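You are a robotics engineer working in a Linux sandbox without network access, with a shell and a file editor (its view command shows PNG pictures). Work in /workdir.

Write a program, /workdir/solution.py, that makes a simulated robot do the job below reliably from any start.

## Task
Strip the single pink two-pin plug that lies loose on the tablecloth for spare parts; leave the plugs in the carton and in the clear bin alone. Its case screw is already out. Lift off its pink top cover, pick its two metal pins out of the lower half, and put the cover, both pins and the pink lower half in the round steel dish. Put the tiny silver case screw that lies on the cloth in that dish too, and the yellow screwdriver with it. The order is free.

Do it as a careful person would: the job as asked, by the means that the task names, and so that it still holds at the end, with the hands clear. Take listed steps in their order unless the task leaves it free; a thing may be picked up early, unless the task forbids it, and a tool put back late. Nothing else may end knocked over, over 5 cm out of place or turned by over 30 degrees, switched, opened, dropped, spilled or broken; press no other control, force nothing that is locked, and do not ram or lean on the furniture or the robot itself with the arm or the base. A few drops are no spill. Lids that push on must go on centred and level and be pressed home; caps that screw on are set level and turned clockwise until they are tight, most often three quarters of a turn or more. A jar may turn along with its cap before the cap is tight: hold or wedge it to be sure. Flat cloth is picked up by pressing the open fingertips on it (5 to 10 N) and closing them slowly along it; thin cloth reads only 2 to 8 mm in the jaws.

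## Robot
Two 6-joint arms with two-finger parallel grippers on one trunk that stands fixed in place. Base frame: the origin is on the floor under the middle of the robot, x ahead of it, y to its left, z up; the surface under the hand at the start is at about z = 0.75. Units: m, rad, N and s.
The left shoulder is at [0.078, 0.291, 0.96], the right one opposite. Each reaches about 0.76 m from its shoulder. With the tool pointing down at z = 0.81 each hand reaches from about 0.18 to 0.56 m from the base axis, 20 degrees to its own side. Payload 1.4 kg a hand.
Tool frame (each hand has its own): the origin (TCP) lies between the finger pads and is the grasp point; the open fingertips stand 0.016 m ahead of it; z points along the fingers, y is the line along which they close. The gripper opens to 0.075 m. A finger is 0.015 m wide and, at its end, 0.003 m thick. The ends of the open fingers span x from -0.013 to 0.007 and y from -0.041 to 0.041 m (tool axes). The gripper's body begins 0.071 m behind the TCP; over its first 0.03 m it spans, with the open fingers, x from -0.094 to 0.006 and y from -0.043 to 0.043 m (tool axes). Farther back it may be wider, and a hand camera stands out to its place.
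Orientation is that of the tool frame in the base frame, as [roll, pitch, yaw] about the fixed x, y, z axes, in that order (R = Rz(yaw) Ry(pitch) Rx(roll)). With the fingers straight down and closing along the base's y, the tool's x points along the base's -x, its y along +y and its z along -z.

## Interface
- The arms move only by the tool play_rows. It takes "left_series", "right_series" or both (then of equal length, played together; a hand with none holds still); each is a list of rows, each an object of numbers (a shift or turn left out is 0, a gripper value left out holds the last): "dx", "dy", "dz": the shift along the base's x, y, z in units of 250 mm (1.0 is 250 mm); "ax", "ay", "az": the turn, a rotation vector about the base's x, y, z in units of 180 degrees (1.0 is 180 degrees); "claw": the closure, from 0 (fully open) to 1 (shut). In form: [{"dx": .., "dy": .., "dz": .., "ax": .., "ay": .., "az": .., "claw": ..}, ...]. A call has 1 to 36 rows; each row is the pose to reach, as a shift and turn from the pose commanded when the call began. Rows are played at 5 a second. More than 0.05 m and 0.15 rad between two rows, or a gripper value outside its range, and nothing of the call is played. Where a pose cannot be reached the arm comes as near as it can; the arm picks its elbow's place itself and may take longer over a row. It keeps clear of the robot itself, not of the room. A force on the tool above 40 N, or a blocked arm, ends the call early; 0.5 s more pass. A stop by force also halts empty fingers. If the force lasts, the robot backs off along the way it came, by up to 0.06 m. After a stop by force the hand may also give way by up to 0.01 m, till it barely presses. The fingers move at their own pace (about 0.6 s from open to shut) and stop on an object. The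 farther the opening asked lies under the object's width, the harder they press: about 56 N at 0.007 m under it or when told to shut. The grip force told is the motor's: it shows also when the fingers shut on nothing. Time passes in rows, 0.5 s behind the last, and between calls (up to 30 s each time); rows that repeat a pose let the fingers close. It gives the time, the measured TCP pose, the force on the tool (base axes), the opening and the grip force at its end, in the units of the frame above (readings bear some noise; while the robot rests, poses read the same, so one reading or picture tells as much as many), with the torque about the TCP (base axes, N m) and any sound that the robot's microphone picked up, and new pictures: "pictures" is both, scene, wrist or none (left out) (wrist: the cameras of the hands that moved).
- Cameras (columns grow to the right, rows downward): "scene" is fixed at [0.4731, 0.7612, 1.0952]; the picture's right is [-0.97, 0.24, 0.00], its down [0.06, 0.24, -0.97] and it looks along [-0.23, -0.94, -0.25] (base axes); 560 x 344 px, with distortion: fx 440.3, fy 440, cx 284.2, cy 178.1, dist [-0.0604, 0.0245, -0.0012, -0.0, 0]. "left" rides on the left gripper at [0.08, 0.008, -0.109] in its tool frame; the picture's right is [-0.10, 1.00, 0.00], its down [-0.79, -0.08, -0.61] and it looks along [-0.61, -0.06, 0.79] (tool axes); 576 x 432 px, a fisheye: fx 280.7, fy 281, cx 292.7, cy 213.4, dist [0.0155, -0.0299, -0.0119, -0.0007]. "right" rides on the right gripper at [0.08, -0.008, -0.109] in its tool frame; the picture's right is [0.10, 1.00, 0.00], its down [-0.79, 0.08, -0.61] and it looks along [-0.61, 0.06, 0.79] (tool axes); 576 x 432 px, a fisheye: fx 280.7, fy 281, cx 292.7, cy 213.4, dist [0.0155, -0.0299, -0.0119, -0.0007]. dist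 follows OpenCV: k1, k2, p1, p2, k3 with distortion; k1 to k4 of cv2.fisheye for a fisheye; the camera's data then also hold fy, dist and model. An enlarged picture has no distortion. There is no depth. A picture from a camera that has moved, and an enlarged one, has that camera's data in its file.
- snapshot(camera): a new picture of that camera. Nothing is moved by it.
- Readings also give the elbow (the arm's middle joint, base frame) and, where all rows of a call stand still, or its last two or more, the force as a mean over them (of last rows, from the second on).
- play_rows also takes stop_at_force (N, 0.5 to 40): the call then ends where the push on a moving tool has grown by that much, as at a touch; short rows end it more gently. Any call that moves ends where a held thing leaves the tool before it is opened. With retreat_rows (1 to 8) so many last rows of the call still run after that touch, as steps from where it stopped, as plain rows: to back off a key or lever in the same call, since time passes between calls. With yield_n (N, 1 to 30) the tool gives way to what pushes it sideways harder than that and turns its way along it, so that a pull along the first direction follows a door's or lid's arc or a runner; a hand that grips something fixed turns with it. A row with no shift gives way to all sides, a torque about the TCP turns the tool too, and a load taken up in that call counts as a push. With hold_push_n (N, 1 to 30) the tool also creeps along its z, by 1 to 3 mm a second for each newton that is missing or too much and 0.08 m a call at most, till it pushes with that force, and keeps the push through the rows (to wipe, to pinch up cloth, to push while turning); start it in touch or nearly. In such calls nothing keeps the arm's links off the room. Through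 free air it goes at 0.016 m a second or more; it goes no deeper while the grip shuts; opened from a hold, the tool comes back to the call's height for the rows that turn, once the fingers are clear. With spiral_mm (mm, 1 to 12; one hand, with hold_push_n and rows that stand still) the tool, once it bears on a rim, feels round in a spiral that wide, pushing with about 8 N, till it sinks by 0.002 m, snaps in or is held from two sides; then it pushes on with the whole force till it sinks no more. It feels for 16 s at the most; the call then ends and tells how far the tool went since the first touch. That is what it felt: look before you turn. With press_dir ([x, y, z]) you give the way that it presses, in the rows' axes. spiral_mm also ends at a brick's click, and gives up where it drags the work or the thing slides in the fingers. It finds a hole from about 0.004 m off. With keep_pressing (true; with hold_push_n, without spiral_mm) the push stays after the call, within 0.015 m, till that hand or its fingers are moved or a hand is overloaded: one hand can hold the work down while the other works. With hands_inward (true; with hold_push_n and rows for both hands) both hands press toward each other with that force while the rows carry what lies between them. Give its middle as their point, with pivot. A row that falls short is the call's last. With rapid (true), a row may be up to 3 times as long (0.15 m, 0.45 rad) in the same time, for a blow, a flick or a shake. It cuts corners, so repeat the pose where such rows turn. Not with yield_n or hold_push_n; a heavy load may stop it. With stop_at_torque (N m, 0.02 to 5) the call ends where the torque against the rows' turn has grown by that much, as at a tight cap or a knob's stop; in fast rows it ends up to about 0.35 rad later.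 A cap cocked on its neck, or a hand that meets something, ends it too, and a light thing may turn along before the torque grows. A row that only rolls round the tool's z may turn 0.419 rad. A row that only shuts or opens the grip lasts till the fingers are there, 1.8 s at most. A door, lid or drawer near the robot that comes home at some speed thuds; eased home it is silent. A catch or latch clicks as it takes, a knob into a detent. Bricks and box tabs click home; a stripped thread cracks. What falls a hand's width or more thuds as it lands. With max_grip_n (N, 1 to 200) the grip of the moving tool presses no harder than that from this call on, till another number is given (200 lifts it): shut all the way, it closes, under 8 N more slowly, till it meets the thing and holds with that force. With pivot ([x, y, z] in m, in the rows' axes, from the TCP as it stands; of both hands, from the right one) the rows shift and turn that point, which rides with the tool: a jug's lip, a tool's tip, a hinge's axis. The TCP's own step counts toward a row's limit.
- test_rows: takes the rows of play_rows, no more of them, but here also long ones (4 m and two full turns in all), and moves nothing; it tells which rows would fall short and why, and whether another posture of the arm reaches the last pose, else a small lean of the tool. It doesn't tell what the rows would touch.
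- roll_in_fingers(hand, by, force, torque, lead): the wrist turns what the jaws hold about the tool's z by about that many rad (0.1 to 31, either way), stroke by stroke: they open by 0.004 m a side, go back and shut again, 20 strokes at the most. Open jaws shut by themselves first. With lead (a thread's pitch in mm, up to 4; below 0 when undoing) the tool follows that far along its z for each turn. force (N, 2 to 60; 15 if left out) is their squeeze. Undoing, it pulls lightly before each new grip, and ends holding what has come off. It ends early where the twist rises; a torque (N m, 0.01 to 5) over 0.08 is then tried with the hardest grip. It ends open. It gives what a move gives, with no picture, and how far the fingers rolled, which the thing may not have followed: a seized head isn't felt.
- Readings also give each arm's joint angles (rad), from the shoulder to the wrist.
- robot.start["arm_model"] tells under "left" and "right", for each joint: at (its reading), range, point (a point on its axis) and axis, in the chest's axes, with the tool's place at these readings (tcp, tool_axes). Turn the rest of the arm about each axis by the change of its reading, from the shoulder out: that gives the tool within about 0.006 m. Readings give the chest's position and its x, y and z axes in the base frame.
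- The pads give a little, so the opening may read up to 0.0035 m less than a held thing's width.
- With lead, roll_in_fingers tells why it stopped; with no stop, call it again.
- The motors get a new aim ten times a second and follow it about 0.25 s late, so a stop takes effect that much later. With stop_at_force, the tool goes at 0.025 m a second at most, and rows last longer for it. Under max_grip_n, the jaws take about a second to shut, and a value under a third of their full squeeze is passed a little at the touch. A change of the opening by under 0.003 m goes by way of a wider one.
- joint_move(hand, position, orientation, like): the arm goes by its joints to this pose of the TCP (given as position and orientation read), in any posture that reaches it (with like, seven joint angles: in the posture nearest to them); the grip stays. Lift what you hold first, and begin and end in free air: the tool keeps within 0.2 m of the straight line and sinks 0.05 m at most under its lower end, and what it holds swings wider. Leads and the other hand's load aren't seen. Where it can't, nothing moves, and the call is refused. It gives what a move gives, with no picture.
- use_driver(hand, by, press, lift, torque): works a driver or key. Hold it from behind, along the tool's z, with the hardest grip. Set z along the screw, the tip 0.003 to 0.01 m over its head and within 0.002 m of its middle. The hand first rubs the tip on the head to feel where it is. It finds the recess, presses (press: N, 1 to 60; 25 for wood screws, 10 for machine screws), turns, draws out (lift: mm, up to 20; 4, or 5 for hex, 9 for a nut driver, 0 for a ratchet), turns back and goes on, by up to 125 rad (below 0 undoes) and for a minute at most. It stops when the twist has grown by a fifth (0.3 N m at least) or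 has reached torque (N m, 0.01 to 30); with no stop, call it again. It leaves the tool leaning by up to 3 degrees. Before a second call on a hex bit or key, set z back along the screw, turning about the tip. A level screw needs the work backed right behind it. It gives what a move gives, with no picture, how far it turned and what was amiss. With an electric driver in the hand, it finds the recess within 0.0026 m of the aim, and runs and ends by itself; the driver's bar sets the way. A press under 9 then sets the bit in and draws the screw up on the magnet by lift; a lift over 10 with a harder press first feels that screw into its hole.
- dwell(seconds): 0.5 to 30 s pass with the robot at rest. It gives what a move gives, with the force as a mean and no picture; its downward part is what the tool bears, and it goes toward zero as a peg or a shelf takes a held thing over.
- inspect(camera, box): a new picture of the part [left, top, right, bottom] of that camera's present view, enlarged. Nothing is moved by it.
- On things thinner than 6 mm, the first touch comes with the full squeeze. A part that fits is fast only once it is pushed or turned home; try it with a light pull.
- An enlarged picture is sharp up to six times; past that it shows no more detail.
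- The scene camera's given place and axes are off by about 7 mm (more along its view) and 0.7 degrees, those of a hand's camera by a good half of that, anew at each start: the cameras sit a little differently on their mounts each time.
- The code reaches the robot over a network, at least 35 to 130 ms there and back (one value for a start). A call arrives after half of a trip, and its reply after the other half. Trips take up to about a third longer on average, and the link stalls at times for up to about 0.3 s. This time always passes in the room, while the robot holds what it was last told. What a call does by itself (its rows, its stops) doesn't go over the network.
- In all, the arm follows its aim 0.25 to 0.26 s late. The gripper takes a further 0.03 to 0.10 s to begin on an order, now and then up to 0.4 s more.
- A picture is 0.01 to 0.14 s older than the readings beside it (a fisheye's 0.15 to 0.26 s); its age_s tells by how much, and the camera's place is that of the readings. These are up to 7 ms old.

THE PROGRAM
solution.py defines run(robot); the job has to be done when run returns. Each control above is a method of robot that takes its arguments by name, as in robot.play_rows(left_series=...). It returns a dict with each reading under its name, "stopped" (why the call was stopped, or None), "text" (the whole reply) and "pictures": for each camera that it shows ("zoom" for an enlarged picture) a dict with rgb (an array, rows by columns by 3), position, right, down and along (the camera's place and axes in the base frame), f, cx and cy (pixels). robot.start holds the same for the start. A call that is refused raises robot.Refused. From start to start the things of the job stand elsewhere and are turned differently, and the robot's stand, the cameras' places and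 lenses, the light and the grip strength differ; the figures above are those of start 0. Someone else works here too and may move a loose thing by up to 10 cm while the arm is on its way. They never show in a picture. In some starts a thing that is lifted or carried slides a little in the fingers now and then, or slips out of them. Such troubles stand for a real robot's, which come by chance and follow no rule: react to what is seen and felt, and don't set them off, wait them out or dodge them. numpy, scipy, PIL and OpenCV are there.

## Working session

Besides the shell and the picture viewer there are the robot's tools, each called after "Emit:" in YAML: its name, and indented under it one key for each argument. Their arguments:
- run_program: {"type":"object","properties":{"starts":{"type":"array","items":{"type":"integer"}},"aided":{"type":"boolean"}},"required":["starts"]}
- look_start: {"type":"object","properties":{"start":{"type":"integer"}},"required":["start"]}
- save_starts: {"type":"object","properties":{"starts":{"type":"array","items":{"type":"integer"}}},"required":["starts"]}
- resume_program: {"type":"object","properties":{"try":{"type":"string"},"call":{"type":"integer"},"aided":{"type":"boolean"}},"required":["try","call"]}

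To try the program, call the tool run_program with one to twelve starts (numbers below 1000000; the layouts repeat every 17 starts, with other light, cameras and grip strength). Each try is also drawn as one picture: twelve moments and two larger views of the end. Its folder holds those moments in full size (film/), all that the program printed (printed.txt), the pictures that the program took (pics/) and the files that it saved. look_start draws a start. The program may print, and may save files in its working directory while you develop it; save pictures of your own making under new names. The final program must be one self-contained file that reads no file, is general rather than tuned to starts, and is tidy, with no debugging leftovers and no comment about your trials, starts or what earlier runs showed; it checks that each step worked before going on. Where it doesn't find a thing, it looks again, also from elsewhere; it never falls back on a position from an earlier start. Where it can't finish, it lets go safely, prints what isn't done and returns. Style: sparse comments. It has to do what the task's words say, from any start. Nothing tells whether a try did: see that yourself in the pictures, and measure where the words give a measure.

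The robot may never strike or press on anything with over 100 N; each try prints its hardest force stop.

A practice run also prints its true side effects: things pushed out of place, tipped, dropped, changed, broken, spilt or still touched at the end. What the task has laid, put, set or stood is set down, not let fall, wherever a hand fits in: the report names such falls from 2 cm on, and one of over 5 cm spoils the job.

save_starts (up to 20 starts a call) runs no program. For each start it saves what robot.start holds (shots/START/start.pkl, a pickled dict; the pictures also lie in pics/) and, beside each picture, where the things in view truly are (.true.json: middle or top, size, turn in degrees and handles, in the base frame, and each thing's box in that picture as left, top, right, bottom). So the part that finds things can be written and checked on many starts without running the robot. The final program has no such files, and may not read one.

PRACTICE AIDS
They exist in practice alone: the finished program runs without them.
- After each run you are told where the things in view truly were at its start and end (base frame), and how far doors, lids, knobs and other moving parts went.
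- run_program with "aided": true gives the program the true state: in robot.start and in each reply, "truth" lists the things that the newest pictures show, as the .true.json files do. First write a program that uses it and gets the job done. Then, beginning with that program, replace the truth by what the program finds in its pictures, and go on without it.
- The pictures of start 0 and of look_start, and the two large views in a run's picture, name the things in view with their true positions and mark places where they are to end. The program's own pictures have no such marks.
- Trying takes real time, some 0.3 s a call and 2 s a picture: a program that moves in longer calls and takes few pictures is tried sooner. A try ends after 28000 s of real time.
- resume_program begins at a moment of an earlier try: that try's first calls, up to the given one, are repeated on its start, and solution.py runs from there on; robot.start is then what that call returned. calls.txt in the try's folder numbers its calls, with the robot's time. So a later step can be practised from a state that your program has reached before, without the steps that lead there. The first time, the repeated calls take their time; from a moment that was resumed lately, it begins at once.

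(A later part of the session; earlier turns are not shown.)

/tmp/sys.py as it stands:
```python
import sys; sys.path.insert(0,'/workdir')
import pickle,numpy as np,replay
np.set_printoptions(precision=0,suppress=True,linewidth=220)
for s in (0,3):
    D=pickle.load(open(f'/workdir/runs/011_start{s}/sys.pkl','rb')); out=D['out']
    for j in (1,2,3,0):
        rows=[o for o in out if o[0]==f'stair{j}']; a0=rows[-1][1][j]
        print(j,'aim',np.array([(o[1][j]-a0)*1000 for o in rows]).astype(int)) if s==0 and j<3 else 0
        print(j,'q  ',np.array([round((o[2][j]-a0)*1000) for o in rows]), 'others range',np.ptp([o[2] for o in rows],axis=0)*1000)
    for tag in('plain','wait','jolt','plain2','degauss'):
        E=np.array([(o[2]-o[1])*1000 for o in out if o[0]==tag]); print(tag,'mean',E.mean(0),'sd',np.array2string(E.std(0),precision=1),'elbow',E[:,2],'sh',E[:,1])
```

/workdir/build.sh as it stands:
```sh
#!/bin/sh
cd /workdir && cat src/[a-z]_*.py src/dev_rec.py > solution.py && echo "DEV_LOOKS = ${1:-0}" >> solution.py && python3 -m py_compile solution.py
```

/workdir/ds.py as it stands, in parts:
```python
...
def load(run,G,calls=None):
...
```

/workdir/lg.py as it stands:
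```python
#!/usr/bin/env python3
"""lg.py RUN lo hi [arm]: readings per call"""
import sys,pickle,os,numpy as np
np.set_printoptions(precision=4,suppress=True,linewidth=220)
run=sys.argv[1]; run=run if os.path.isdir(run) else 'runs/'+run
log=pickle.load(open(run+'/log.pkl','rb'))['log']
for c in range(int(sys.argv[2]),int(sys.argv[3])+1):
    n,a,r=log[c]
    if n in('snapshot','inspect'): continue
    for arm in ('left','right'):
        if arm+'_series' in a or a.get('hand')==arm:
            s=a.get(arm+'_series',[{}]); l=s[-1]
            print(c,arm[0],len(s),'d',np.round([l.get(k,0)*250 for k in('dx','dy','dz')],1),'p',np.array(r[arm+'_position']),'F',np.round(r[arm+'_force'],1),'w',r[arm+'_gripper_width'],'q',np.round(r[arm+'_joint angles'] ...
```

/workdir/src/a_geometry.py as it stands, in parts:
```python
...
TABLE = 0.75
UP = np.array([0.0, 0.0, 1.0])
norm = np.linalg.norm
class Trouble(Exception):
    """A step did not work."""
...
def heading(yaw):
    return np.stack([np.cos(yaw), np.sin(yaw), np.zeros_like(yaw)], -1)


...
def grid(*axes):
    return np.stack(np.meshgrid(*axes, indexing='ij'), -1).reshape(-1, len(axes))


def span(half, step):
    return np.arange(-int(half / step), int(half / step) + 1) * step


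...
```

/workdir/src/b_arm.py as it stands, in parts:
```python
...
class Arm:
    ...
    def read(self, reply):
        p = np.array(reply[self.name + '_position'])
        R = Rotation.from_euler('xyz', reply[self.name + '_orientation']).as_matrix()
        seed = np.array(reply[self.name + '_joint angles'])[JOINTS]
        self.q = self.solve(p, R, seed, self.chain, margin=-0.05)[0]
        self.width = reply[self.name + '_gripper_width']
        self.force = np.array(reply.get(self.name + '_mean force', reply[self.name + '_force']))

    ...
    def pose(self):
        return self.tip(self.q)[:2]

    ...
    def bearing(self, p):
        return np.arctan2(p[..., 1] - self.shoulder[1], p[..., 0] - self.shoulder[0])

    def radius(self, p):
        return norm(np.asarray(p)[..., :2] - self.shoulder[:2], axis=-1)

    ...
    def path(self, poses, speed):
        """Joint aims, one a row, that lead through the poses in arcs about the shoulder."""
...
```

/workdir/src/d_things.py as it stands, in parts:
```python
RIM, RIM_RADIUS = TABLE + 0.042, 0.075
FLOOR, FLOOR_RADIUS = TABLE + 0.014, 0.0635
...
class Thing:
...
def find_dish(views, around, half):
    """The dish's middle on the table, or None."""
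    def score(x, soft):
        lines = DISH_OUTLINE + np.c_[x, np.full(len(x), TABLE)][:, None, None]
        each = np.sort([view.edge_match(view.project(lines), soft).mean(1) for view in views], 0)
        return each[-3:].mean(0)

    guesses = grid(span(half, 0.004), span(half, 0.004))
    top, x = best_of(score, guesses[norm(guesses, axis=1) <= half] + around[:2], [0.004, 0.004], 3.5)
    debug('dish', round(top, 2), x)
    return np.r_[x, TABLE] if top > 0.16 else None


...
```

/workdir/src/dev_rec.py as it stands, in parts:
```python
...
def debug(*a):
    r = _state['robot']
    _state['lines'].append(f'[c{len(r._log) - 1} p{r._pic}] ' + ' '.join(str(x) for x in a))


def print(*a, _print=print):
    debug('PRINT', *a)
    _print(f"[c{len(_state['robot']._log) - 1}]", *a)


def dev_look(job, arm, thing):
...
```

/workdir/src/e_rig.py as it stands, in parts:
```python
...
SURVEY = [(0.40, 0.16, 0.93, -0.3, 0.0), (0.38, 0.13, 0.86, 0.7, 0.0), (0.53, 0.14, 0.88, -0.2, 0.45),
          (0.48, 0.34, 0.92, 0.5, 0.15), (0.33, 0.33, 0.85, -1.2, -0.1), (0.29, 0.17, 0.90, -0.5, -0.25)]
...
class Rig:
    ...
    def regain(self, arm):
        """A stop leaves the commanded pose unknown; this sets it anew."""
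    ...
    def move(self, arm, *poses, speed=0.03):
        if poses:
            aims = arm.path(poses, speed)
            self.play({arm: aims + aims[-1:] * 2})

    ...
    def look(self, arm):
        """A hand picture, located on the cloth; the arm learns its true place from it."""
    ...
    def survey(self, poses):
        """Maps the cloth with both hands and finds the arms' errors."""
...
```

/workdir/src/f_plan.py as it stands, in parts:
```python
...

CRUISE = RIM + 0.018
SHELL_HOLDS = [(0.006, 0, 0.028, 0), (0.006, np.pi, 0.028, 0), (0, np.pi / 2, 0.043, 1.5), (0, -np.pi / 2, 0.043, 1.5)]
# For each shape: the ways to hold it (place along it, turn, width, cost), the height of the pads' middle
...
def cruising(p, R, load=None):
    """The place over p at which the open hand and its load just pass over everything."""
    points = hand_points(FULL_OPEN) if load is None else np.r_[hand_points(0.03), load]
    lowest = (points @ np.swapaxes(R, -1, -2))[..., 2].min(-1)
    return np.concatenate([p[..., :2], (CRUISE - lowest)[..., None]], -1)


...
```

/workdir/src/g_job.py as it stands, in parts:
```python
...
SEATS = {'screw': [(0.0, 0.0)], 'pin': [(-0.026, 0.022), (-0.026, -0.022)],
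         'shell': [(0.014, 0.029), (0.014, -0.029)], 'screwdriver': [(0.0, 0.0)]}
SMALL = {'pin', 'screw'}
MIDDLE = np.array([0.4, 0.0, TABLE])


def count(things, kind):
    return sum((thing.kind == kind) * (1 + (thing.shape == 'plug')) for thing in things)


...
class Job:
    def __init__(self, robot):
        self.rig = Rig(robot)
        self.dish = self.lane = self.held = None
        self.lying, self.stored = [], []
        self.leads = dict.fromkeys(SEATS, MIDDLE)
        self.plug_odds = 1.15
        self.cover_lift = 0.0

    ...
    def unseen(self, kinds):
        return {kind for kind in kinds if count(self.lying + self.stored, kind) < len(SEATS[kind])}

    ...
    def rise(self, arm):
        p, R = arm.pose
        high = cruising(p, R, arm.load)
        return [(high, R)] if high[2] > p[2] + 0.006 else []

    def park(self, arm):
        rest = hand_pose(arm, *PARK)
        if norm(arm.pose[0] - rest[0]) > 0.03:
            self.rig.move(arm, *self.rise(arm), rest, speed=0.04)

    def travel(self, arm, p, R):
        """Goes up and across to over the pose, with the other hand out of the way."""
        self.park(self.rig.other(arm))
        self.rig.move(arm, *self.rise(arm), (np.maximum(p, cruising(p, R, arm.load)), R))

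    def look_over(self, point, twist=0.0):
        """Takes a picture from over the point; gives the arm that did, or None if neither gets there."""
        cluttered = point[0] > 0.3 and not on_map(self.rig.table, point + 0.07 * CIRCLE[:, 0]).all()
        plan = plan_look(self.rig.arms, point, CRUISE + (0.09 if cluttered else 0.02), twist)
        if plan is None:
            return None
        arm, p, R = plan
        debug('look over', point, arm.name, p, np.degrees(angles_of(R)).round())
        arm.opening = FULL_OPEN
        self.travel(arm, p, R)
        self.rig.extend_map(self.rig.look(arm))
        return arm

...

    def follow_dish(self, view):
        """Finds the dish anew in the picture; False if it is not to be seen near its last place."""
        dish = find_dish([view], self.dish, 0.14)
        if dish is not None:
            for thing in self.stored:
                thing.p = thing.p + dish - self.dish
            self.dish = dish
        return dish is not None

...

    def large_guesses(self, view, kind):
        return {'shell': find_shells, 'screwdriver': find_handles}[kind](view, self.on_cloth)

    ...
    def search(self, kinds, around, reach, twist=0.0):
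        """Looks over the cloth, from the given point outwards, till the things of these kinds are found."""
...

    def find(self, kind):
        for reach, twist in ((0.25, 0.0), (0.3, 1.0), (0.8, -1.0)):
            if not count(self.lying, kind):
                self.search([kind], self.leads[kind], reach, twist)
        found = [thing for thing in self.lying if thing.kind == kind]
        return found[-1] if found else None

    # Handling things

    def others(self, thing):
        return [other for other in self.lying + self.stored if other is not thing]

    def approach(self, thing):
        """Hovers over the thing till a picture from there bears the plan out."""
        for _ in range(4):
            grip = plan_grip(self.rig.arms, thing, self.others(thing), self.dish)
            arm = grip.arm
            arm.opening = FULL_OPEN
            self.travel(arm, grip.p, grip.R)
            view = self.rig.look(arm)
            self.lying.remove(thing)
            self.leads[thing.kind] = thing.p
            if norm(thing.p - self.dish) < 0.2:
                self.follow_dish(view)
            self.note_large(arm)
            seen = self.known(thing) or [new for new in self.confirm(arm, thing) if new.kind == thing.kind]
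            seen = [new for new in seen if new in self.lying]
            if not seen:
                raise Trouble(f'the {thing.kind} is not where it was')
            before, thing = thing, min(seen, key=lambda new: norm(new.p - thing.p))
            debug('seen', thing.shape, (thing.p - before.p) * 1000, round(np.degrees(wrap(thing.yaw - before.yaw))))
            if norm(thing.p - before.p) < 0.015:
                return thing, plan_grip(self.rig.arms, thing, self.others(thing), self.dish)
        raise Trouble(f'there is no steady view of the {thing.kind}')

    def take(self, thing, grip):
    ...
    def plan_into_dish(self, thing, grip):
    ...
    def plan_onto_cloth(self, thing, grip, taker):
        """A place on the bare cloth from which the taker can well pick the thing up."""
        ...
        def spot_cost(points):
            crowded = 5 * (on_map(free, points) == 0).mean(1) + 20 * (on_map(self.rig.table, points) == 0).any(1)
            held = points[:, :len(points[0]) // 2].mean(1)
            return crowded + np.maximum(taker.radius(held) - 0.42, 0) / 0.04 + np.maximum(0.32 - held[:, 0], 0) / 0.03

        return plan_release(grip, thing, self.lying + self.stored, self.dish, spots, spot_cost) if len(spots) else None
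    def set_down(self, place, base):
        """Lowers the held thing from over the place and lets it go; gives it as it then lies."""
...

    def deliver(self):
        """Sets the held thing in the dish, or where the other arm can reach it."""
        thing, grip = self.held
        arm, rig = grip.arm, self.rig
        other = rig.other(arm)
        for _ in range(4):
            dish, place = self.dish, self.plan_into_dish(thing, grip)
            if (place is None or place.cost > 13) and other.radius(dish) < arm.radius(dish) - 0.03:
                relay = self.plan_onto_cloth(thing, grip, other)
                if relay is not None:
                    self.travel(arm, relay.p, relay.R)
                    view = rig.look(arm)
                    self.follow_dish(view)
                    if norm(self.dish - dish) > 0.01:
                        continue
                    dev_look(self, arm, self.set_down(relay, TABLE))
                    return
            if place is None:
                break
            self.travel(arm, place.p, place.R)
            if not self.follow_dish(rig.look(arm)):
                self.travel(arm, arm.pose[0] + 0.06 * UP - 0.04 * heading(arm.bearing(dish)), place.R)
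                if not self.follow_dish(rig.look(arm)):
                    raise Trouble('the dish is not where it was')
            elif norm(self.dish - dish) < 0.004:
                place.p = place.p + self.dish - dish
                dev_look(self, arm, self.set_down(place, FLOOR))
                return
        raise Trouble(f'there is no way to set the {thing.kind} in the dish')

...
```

Emit:
run_program:
  starts: [0]
  aided: true

```text
start 0: the program ran to its end; ended at 490 s after 313 calls; force stops 0; side effects: none; picture: runs/017_start0/film.png
truly, at the start (base frame, m): plug cover middle [0.449, 0.014, 0.762], turned -90.0 degrees; parts dish top [0.418, -0.151, 0.764], turned -167.0 degrees; plug pin middle [0.564, -0.075, 0.754], turned 134.0 degrees; plug pin middle [0.52, 0.038, 0.754], turned -160.0 degrees; upper-row plug middle [0.449, 0.014, 0.754], turned -90.0 degrees; yellow screwdriver middle [0.398, 0.188, 0.759], turned -155.0 degrees; steel parts dish middle [0.418, -0.151, 0.771], turned -167.0 degrees; remote control middle [0.579, 0.42, 0.761], turned -92.0 degrees
truly, at the end (base frame, m): plug cover middle [0.393, -0.189, 0.768], turned -138.0 degrees; parts dish top [0.403, -0.16, 0.764], turned -162.0 degrees; plug pin middle [0.361, -0.146, 0.768], turned 142.0 degrees; plug pin middle [0.403, -0.125, 0.768], turned -110.0 degrees; upper-row plug middle [0.432, -0.153, 0.768], turned -142.0 degrees; case screw middle [0.409, -0.158, 0.766], turned 115.0 degrees; yellow screwdriver middle [0.412, -0.14, 0.784], turned 32.0 degrees; terminal screw middle [0.367, -0.138, 0.772], turned to 0.0 degrees (shut 720.0, open 0.0); steel parts dish middle [0.403, -0.16, 0.771], turned -162.0 degrees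; terminal screw middle [0.393, -0.121, 0.772], turned to 0.0 degrees (shut 720.0, open 0.0)
truly, parts that move: terminal screw turns from 720 (shut) to 0 (open) degrees: 0 at the start, 0 to 0 on the way, 0 at the end; red wire root turns from -90 (shut) to 90 (open) degrees: -0 at the start, -0 to -0 on the way, -0 at the end; white wire root turns from -90 (shut) to 90 (open) degrees: 0 at the start, 0 to 0 on the way, 0 at the end; wide carton flap turns from 0 (shut) to 120 (open) degrees: 214 at the start, 214 to 214 on the way, 214 at the end; previous channel key slides from 0 (shut) to 1 (open) mm: -0 at the start, -0 to -0 on the way, -0 at the end; next channel key slides from 0 (shut) to 1 (open) mm: -0 at the start, -0 to -0 on the way, -0 at the end; volume down key slides from 0 (shut) to 1 (open) mm: -0 at the start, -0 to -0 on the way, -0 at the end; volume up key slides from 0 (shut) to 1 (open) mm: -0 at the start, -0 to -0 on the way, -0 at the end
[c313] stored ['screw', 'pin', 'pin', 'shell', 'shell', 'screwdriver']
```

View /workdir/runs/017_start0/film.png

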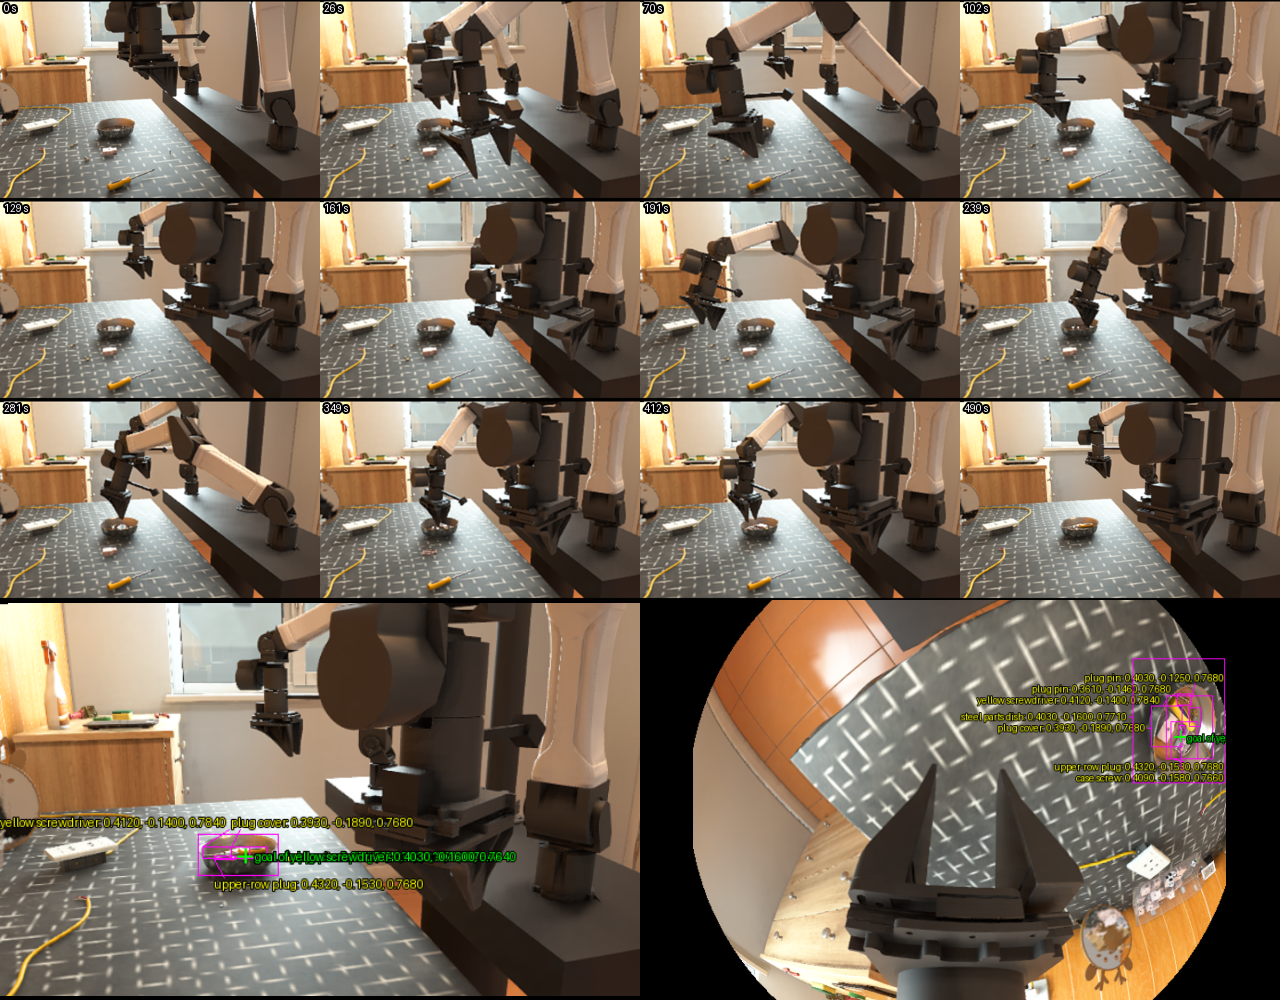

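```bash
cd /workdir; grep -v "settling\|features\|matches" runs/017_start0/debug.txt | cut -c1-170
```

```text
[c4 p4] fingers left 0.51 [-7.8    1.896  4.89  -5.   ]
[c7 p7] fingers right 0.63 [ 1.104 -1.92   3.6   -4.1  ]
[c31 p19] dish 0.43 [ 0.422 -0.141]
[c31 p19] look over [0.435 0.21  0.75 ] left [0.425 0.196 0.83 ] [-13.  -6.   0.]
[c35 p20] look left True [ 0.329 -1.238 -0.128]
[c36 p21] shell? 0.39 0.34 [0.448 0.025 0.75 ] [0.451 0.017 0.75 ]
[c36 p21] noted plug [0.448 0.025 0.75 ] 361 0.39
[c37 p22] shaft 0.38
[c37 p22] noted screwdriver [0.428 0.216 0.75 ] -154 1.0
[c37 p22] look over [0.45  0.064 0.75 ] left [0.463 0.037 0.83 ] [-31.   6.  -0.]
[c40 p23] look left True [ 0.553  1.911 -0.765]
[c43 p26] small? [('pin', 0.46), ('flat pin', 0.21)] [0.517 0.061 0.75 ]
[c43 p26] noted pin [0.517 0.061 0.75 ] 287 0.46
[c46 p29] small? [('pin', 0.42), ('flat pin', 0.27)] [ 0.577 -0.056  0.75 ]
[c46 p29] noted pin [ 0.577 -0.056  0.75 ] 217 0.42
[c48 p31] look over [ 0.489 -0.056  0.75 ] right [ 0.478 -0.05   0.83 ] [30.  6.  0.]
[c52 p32] look right True [-1.432 -1.227 -0.381]
[c59 p39] look over [0.392 0.116 0.75 ] left [0.379 0.104 0.83 ] [-29.  -6.   0.]
[c63 p40] look left True [ 0.839 -0.382  0.07 ]
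[c67 p44] small? [('upright screw', 0.66), ('screw', 0.14)] [0.263 0.07  0.75 ]
[c67 p44] noted upright screw [0.263 0.07  0.75 ] -126 0.66
[c67 p44] grip plan upright screw [1.2, 0.0] right [0.263 0.07  0.755] [63. -0.  0.] 0.021
[c71 p45] look right True [ 0.596  0.292 -0.308]
[c72 p46] small? [('upright screw', 0.69), ('screw', 0.17)] [0.262 0.07  0.75 ]
[c72 p46] noted upright screw [0.262 0.07  0.75 ] 71 0.69
[c72 p46] seen upright screw [-1.215 -0.15   0.   ] -163
[c72 p46] grip plan upright screw [1.2, 0.0] right [0.262 0.07  0.755] [55. -0.  0.] 0.021
[c76 p47] look right True [-1.016  0.102 -0.187]
[c82 p47] settled 5 [-0.024 -0.343 -0.291] [ 0.922 -1.688 -6.099] [-1.8 -0.5  1.5]
[c84 p47] closed 4.2 off [-0.649  0.049 -0.006] [-0.78 -0.84  0.06]
[c86 p47] lifted 4.2
[c88 p48] look right True [ 0.387  0.375 -0.461]
[c89 p49] release plan (0.0, array([-0.  ,  0.  ,  0.77]), array([29.,  1., -0.]), 'fall', 0.0)
[c92 p50] look right True [-0.121 -0.318  0.221]
[c92 p50] dish 0.49 [ 0.422 -0.142]
[c97 p50] settled 3 [-0.048 -0.239  1.165] [-1.525 -1.    -6.267] [-0.3  1.1  0.9]
[c98 p50] letting go 4.2 [-2.  -0.4  0.2]
[c103 p51] look right True [ 0.515 -0.227 -0.266]
[c104 p52] dev upright screw [ 0.422 -0.141  0.764] 0.7942832861042401
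[c105 p52] grip plan pin [4.9, 0.8] right [ 0.577 -0.056  0.753] [37. 23.  0.] 0.022
[c109 p53] look right True [-0.37  -1.965  0.316]
[c109 p53] dish 0.09 [ 0.555 -0.101]
[c110 p54] small? [('pin', 0.68), ('flat pin', 0.17)] [ 0.574 -0.052  0.75 ]
[c110 p54] noted pin [ 0.574 -0.052  0.75 ] 226 0.68
[c110 p54] seen pin [-3.095  3.547  0.   ] 9
[c110 p54] grip plan pin [9.2, 0.9] right [ 0.574 -0.052  0.753] [46. 23. -0.] 0.022
[c116 p55] look right True [0.159 0.714 0.037]
[c123 p55] settled 6 [-0.389 -0.201 -0.415] [-0.083  1.044 -2.106] [-5.4 -2.4  1.2]
[c125 p55] closed 5.5 off [-0.474 -0.89  -0.895] [ 1.56  0.66 -0.09]
[c127 p55] lifted 5.5
[c129 p56] look right True [-1.852  0.707 -0.872]
[c130 p57] release plan (0.1, array([0.009, 0.036, 0.767]), array([18., 22., -0.]), 'fall', 0.1)
[c134 p58] look right True [ 1.871 -1.101  0.525]
[c134 p58] dish 0.44 [ 0.407 -0.15 ]
[c134 p58] release plan (0.1, array([-0.025,  0.008,  0.767]), array([21., 23., -0.]), 'fall', 0.0)
[c137 p59] look right True [-0.465  1.543  0.295]
[c137 p59] dish 0.47 [ 0.407 -0.151]
[c142 p59] settled 3 [ 0.026 -0.247 -0.292] [-1.145 -2.006 -3.155] [-0.1 -0.2  2. ]
[c143 p59] letting go 5.5 [ 0.8 -1.3  0.5]
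[c148 p60] look right True [ 0.436 -0.813 -0.19 ]
[c149 p61] dev pin [ 0.382 -0.142  0.764] -2.7879455303426224
[c149 p61] grip plan pin [1.0, 1.8] left [0.517 0.061 0.753] [-73.  17.  -0.] 0.022
[c153 p62] look left True [-0.426 -0.091 -0.082]
[c154 p63] small? [('pin', 0.51), ('flat pin', 0.24)] [0.515 0.06  0.75 ]
[c154 p63] noted pin [0.515 0.06  0.75 ] 291 0.51
[c154 p63] seen pin [-1.994 -1.388  0.   ] 4
[c154 p63] grip plan pin [1.0, 1.8] left [0.515 0.059 0.753] [-69.  17.   0.] 0.022
[c158 p64] look left True [-0.247 -0.747  0.303]
[c162 p64] settled 3 [ 0.142  0.258 -0.526] [-2.06   1.062 -4.852] [ 5.9 -3.3  3. ]
[c164 p64] closed 5.5 off [ 0.766 -0.135 -0.139] [ 2.25 -1.15  0.44]
[c166 p64] lifted 5.5
[c168 p65] look left True [-0.337 -0.025 -1.287]
[c169 p66] release plan (0.1, array([-0.008,  0.037,  0.767]), array([-18.,  19.,   1.]), 'fall', 0.1)
[c172 p67] look left True [1.011 0.435 1.129]
[c172 p67] dish 0.49 [ 0.407 -0.15 ]
[c176 p67] settled 2 [-1.346  1.296 -0.473] [-0.852  0.457 -3.512] [ 1.4 -1.2  1.5]
[c177 p67] letting go 5.5 [-0.4 -0.6 -0.1]
[c182 p68] look left True [-0.711 -0.308 -1.22 ]
[c183 p69] dev pin [ 0.396 -0.112  0.764] -0.31823630085787113
[c184 p69] grip plan plug [1.0, 0.3] right [0.454 0.025 0.762] [ 1. 11.  0.] 0.044
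[c188 p70] look right True [ 0.253 -0.895  0.247]
[c188 p70] dish 0.31 [ 0.407 -0.15 ]
[c189 p71] shell? 0.52 0.43 [0.448 0.025 0.75 ] [0.454 0.025 0.75 ]
[c189 p71] noted plug [0.448 0.025 0.75 ] 2 0.52
[c189 p71] seen plug [-0.351 -0.035  0.   ] 1
[c189 p71] grip plan plug [1.0, 0.3] right [0.454 0.025 0.762] [ 2. 11.  0.] 0.044
[c193 p72] look right True [0.136 0.633 0.073]
[c200 p72] settled 6 [ 0.408  0.118 -0.171] [-0.457 -0.595 -3.86 ] [-5.2 -4.5 -0.6]
[c202 p72] closed 26.8 off [ 1.126  0.344 -0.145] [0.57 0.26 0.1 ]
[c204 p72] lifted 26.8
[c206 p73] look right True [-1.369  0.275 -0.64 ]
[c206 p73] stands out 255 2.127906976744186
[c208 p74] look right True [ 0.01  -0.051 -0.007]
[c209 p75] release plan (1.2, array([-0.008, -0.034,  0.77 ]), array([-49.,  14.,  -3.]), 'fall', 1.6)
[c212 p76] look right True [ 0.601  0.033 -0.018]
[c212 p76] dish 0.54 [ 0.407 -0.15 ]
[c221 p76] settled 7 [1.521 0.894 0.845] [-7.555 -6.033 -7.321] [2.7 2.7 4.3]
[c222 p76] letting go 27.3 [-0.7 -0.8 -0.9]
[c227 p77] look right True [-0.042  0.187  0.234]
[c228 p78] dev shell [ 0.395 -0.177  0.764] -0.8677489746152274
[c228 p78] grip plan shell [1.0, 0.3] right [0.454 0.025 0.753] [ 2. 11.  0.] 0.044
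[c231 p79] look right True [ 1.121 -1.148  0.404]
[c231 p79] dish 0.3 [ 0.406 -0.15 ]
[c232 p80] shell? 0.33 0.5 [0.443 0.024 0.75 ] [0.449 0.025 0.75 ]
[c232 p80] noted shell [0.449 0.025 0.75 ] 2 0.5
[c232 p80] seen shell [0.875 0.196 0.   ] 0
[c232 p80] grip plan shell [1.0, 0.3] right [0.455 0.026 0.753] [ 2. 11.  0.] 0.044
[c236 p81] look right True [ 0.347 -0.439 -0.186]
[c245 p81] settled 8 [ 0.254  0.156 -0.321] [-2.573  1.238 -4.625] [1.3 1.  0.1]
[c247 p81] closed 27.1 off [ 0.681 -0.444 -0.708] [-0.91 -1.   -0.07]
[c249 p81] lifted 27.1
[c251 p82] look right True [-1.707  1.008 -0.711]
[c252 p83] release plan (1.9, array([0.035, 0.002, 0.767]), array([-51.,  12.,   1.]), 'fall', 0.3)
[c255 p84] look right True [0.188 0.726 0.277]
[c255 p84] dish 0.5 [ 0.407 -0.15 ]
[c260 p84] settled 3 [-0.476 -0.043  0.405] [-1.834 -2.166 -5.315] [-0.8  0.5  1.6]
[c261 p84] letting go 27.1 [-3.  -1.1  0.6]
[c266 p85] look right True [ 0.21  -0.387 -0.127]
[c267 p86] dev shell [ 0.438 -0.142  0.764] -0.8774637451807356
[c268 p86] grip plan screwdriver [1.1, 2.8] left [0.428 0.216 0.753] [26. 17. -0.] 0.033
[c272 p87] look left True [-0.397  0.781  1.192]
[c273 p88] shaft 0.52
[c273 p88] noted screwdriver [0.43  0.217 0.75 ] -153 1.0
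[c273 p88] seen screwdriver [1.717 0.805 0.   ] 0
[c273 p88] grip plan screwdriver [1.1, 2.8] left [0.43  0.217 0.753] [27. 17.  0.] 0.033
[c277 p89] look left True [ 0.017 -0.753  0.065]
[c281 p89] settled 3 [-0.996  0.337 -0.287] [-2.999  0.62  -4.146] [1.2 0.4 2.6]
[c283 p89] closed 16.7 off [-0.89   0.444 -0.089] [-0.06 -0.25  0.42]
[c285 p89] lifted 16.7
[c287 p90] look left True [-0.654 -0.748 -0.682]
[c288 p91] release plan (6.4, array([-0.022, -0.004,  0.779]), array([-149.,    8.,   11.]), 'fall', 10.9)
[c291 p92] look left True [1.903 1.148 0.094]
[c291 p92] dish 0.46 [ 0.407 -0.151]
[c305 p92] settled 12 [ 0.433  0.32  -0.437] [-1.209 -1.364  0.619] [-2.8  4.1  0.4]
[c306 p92] letting go 16.7 [-1.4  1.2  0.1]
[c311 p93] look left True [-1.588 -1.369 -0.498]
[c312 p94] dev screwdriver [ 0.385 -0.153  0.764] 0.6083424249216443
[c313 p94] PRINT stored ['screw', 'pin', 'pin', 'shell', 'shell', 'screwdriver']
[c313 p94] cpu 160
```

```bash
cd /workdir && cat > moves.py <<'EOF'
#!/usr/bin/env python3
"""moves.py RUN: calls at which the true places of the job's things changed (aided runs)"""
import sys,pickle,numpy as np,glob,os
run=sys.argv[1]; run=run if os.path.isdir(run) else glob.glob(f'runs/*{run}')[-1]
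log=pickle.load(open(run+'/log.pkl','rb'))['log']; last={}
names=sys.argv[2:] or ['steel parts dish']
for c,(n,a,r) in enumerate(log):
    for t in r.get('truth') or []:
        if t['name'] in names and 'centre' in t:
            p=np.array(t['centre']); k=t['name']
            if k in last and np.linalg.norm(p-last[k][1])>0.0025: print(k,'between calls',last[k][0],c,last[k][1],'->',p,t.get('yaw'),t.get('tilt'))
            last[k]=(c,p)
EOF
python3 moves.py 017_start0; python3 lg.py 017_start0 98 134 | cut -c1-150; python3 pv.py 017_start0 3 420 103 109 116 129 134 312
```

```text
steel parts dish between calls 130 131 [ 0.418 -0.151  0.771] -> [ 0.403 -0.16   0.771] -162.0 0
98 r 2 d [1.5 1.  6.3] p [ 0.4174 -0.1539  0.7884] F [-2.  -0.4  0.2] w 0.0042 q  
99 r 3 d [0. 0. 0.] p [ 0.4173 -0.1541  0.7885] F [-2.  -0.5 -0.5] w 0.0131 q  
100 r 4 d [-0.2  0.1 15.2] p [ 0.4145 -0.1551  0.7949] F [ 1.1  0.7 -2.6] w 0.0131 q  
101 r 4 d [-2.8 -1.4 24.5] p [ 0.4126 -0.1561  0.8218] F [-0.7  0.1 -1. ] w 0.0131 q  
105 r 3 d [-1.9 -0.7  0.3] p [ 0.4125 -0.1563  0.8246] F [ 0.6  1.1 -1.5] w 0.0131 q  
106 r 9 d [159.3  81.   -2.2] p [ 0.577  -0.0746  0.8365] F [4.1 1.8 1.8] w 0.075 q  
111 r 4 d [-2.1  5.  -0.2] p [ 0.5704 -0.0707  0.826 ] F [-8.9 -3.6  0.4] w 0.0527 q  
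112 r 8 d [ -0.2   0.5 -50.7] p [ 0.5717 -0.0703  0.7828] F [-8.  -4.2  2. ] w 0.024 q  
117 r 5 d [-0.2 -0.6 -6. ] p [ 0.5707 -0.0702  0.7749] F [-3.6 -2.2  0.4] w 0.0226 q  
118 r 2 d [-0.7 -0.1 -4. ] p [ 0.5716 -0.0698  0.771 ] F [5.4 2.5 0.9] w 0.0226 q  
119 r 2 d [-1.3 -0.3 -2.5] p [ 0.5686 -0.0706  0.7664] F [7.9 2.9 1.1] w 0.0226 q  
120 r 2 d [0.5 0.2 0.3] p [ 0.5686 -0.0707  0.7661] F [ 0.9 -0.9  1.7] w 0.0226 q  
121 r 2 d [0.5 0.3 0.5] p [ 0.5686 -0.0706  0.766 ] F [-7.2 -3.3  1.5] w 0.0226 q  
122 r 2 d [0.5 0.2 0.6] p [ 0.5691 -0.071   0.7664] F [-5.4 -4.1 -0.3] w 0.0226 q  
123 r 2 d [0.2 0.5 0.4] p [ 0.569  -0.0704  0.7666] F [-5.4 -2.4  1.2] w 0.0226 q  
124 r 2 d [ 0.1 -1.   2.1] p [ 0.5696 -0.0705  0.768 ] F [-4.4 -2.6  0.8] w 0.0226 q  
125 r 3 d [0. 0. 0.] p [ 0.5689 -0.0711  0.7661] F [ 0.1 -0.4  0.1] w 0.0055 q  
126 r 5 d [-0.  -0.9 19.5] p [ 0.5666 -0.0732  0.7751] F [ 0.8 -0.3 -1.5] w 0.0055 q  
127 r 6 d [-2.1 -2.4 40.4] p [ 0.5628 -0.0753  0.8126] F [ 4.   2.1 -2. ] w 0.0055 q  
131 r 8 d [-141.1  -46.9   -0.3] p [ 0.4174 -0.1266  0.8156] F [-1.5 -1.1 -2. ] w 0.0055 q  
[103, 109, 116, 129, 134, 312]
```

View /tmp/pv.png

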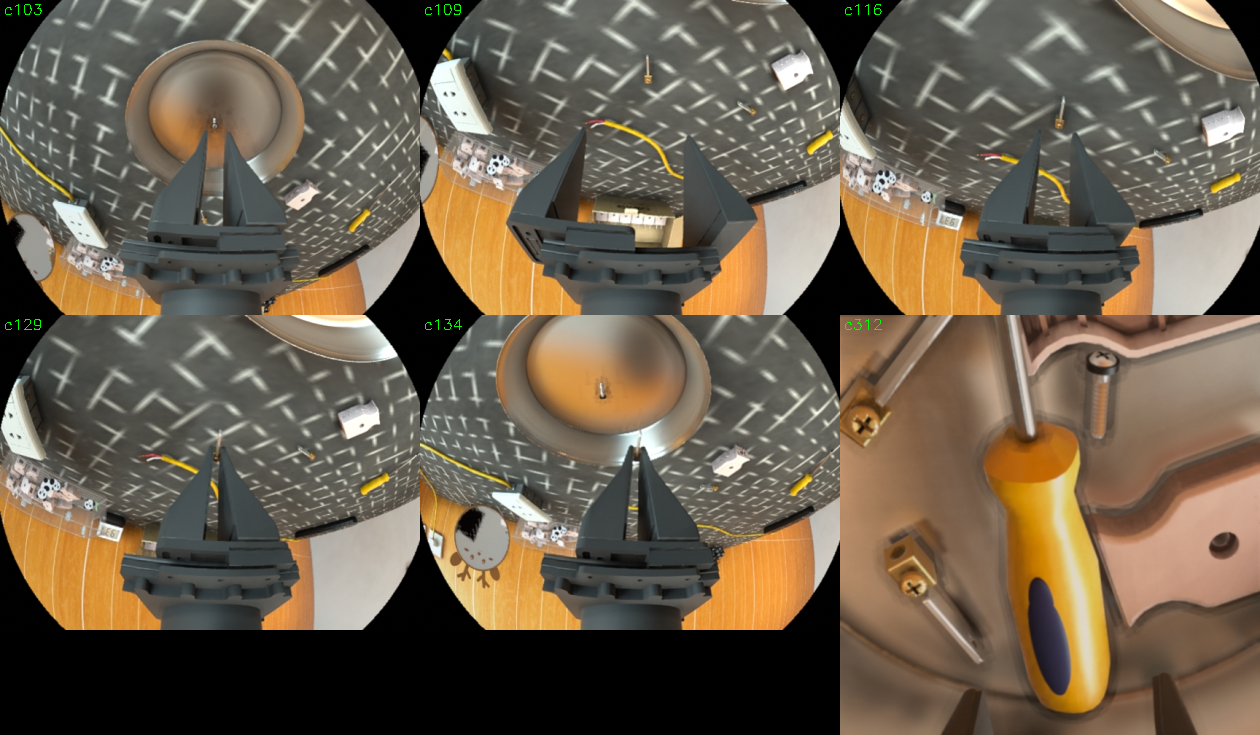

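```bash
cd /workdir && python3 - <<'EOF'
p='src/f_plan.py'; s=open(p).read()
s=s.replace("CRUISE = RIM + 0.018\n","# The soft arms may hang two centimetres under their aim while they travel.\nCRUISE = RIM + 0.036\n")
open(p,'w').write(s)
p='src/d_things.py'; s=open(p).read()
s=s.replace("if top > 0.16 else None","if top > 0.19 else None")
open(p,'w').write(s)
p='src/g_job.py'; s=open(p).read()
def sub(a,b):
    global s
    assert s.count(a)==1,(s.count(a),a)
    s=s.replace(a,b)
def between(a,b,new):
    global s
    i=s.index(a); j=s.index(b,i) if b else len(s); s=s[:i]+new+s[j:]
sub("self.dish = self.lane = self.held = None\n","self.dish, self.dish_lost = MIDDLE, True\n        self.lane = self.held = self.fallen = None\n")
between("    def travel(","    def look_over",'''    def travel(self, arm, p, R, dip=0.0):
        """Goes up and across to over the pose, and then down by the dip, with the other hand out of the way."""
        self.park(self.rig.other(arm))
        over = np.maximum(p, cruising(p, R, arm.load))
        self.rig.move(arm, *self.rise(arm), (over, R), (np.maximum(p, over - dip * UP), R))

''')
sub("CRUISE + (0.09 if cluttered else 0.02), twist)","CRUISE + (0.07 if cluttered else 0.002), twist)")
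between("    def follow_dish(","    def large_guesses",'''    def follow_dish(self, views, around=None, reach=0.14):
        """Finds the dish anew in the pictures, near its last place or the given one; False if they do not show it."""
        dish = find_dish(views, self.dish if around is None else around, reach)
        if dish is not None:
            for thing in self.stored:
                thing.p = thing.p + dish - self.dish
            self.dish, self.dish_lost = dish, False
        return dish is not None

    def seek_dish(self):
        places = MIDDLE + grid(span(0.15, 0.14), span(0.46, 0.15), [0.0])
        for place in [self.dish, *places[np.argsort(norm(places - self.dish, axis=1))]]:
            arm = self.look_over(place)
            if arm is not None and self.follow_dish([arm.wide], place):
                return
        raise Trouble('the dish is not to be found')

''')
between("    def find(self","    # Handling things",'''    def find(self, kind):
        """A thing of this kind on the cloth; None if there is none, or if the one that fell is in the dish."""
        for reach, twist in ((0.25, 0.0), (0.3, 1.0), (0.8, -1.0)):
            if not count(self.lying, kind):
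                self.search([kind], self.leads[kind], reach, twist)
            if self.fallen is not None and self.unseen([kind]) and norm((self.fallen.p - self.dish)[:2]) < RIM_RADIUS + 0.03:
                self.stored.append(self.fallen)
                self.fallen = None
        self.fallen = None if not self.unseen([kind]) else self.fallen
        found = [thing for thing in self.lying if thing.kind == kind]
        return found[-1] if found else None

''')
sub("""            if norm(thing.p - self.dish) < 0.2:
                self.follow_dish(view)
""","""            self.follow_dish([view])
""")
sub("""            return crowded + np.maximum(taker.radius(held) - 0.42, 0) / 0.04 + np.maximum(0.32 - held[:, 0], 0) / 0.03
""","""            awkward = np.maximum(taker.radius(held) - 0.42, 0) / 0.04 + np.maximum(0.32 - held[:, 0], 0) / 0.03
            return crowded + awkward + norm(held - thing.p, axis=1) / 0.2
""")
between("    def deliver(self",None,'''    def set_on_cloth(self, taker):
        thing, grip = self.held
        for _ in range(3):
            dish, place = self.dish, self.plan_onto_cloth(thing, grip, taker) or grip
            self.travel(grip.arm, place.p, place.R)
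            self.follow_dish([self.rig.look(grip.arm)])
            if norm(self.dish - dish) < 0.01:
                break
        dev_look(self, grip.arm, self.set_down(place, TABLE))

    def deliver(self):
        """Sets the held thing in the dish, or where the other arm can reach it."""
        thing, grip = self.held
        arm, rig = grip.arm, self.rig
        other = rig.other(arm)
        for _ in range(4):
            dish, place = self.dish, self.plan_into_dish(thing, grip)
            if place is None or (place.cost > 13 and other.radius(dish) < arm.radius(dish) - 0.03):
                return self.set_on_cloth(min(rig.arms, key=lambda taker: taker.radius(dish)))
            self.travel(arm, place.p, place.R, dip=0.024)
            if not self.follow_dish([rig.look(arm)]):
                self.travel(arm, arm.pose[0] + 0.07 * UP - 0.04 * heading(arm.bearing(dish)), place.R)
                if not self.follow_dish([rig.look(arm)]):
                    self.dish_lost = True
                    break
            elif norm(self.dish - dish) < 0.004:
                place.p = place.p + self.dish - dish
                return dev_look(self, arm, self.set_down(place, FLOOR))
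        raise Trouble('the dish is not where it was')

    def recover(self):
        """Gets the hands empty and up; what they still hold is set down first."""
        rig = self.rig
        for arm in rig.arms:
            if arm.load is not None and not arm.holding:
                thing, place = self.held[0], arm.pose[0]
                self.leads[thing.kind], self.fallen = place, Thing(thing.shape, place, thing.yaw, base=FLOOR)
                arm.load = self.held = None
            if arm.opening == 0 and arm.load is None:
                rig.grip(arm, max(arm.width, 0) + 0.012)
            rig.move(arm, *self.rise(arm), speed=0.015)
            if arm.astray:
                rig.regain(arm)
        if self.held is not None:
            self.set_on_cloth(self.held[1].arm)

    def put_away(self, kind):
        self.fallen = None
        for _ in range(4 * len(SEATS[kind]) + 6):
            try:
                self.recover()
                if self.dish_lost:
                    self.seek_dish()
                thing = self.find(kind) if count(self.stored, kind) < len(SEATS[kind]) else None
                if thing is None:
                    return
                self.take(*self.approach(thing))
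                self.deliver()
            except FAULTS as fault:
                print(fault)

    def get_bearings(self):
        """Maps the cloth and finds the dish and the things."""
        rig = self.rig
        if rig.table is None:
            rig.survey(SURVEY)
        if self.dish_lost and not self.follow_dish(rig.views[:8], reach=0.45):
            self.seek_dish()
        for kind in ('screwdriver', 'shell'):
            guesses = [guess for view in rig.views for guess in self.large_guesses(view, kind)]
            if guesses:
                self.leads[kind] = max(guesses, key=lambda guess: guess.score).p
            self.find(kind)
        places = {thing.kind: thing.p for thing in self.lying}
        self.leads.update(dict.fromkeys(SMALL, places.get('shell', MIDDLE)))
        self.search(SMALL, self.leads['pin'], 0.3)
        bringers = [arm for arm in rig.arms if arm.radius(self.dish) < 0.62] or rig.arms
        self.lane = min(bringers, key=lambda arm: arm.radius(places.get('screwdriver', self.dish))).bearing(self.dish)

    def withdraw(self):
        for arm in self.rig.arms:
            self.park(arm)

    def attempt(self, step):
        for _ in range(3):
            try:
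                self.recover()
                step()
                return True
            except FAULTS as fault:
                print(fault)
        return False

    def do(self):
        if self.attempt(self.get_bearings):
            for kind in SEATS:
                self.put_away(kind)
        self.attempt(self.withdraw)
''')
sub("MIDDLE = np.array([0.4, 0.0, TABLE])\n","MIDDLE = np.array([0.4, 0.0, TABLE])\nFAULTS = (Trouble, ValueError, cv2.error)\n")
open(p,'w').write(s)
p='src/dev_rec.py'; s=open(p).read()
sub("""    debug('PRINT', *a)
""","""    debug('PRINT', *a)
    if a and isinstance(a[0], Exception) and not isinstance(a[0], Trouble):
        debug(_tb.format_exc())
""")
open(p,'w').write(s)
EOF
./build.sh 1
```

```text
(no output)
```

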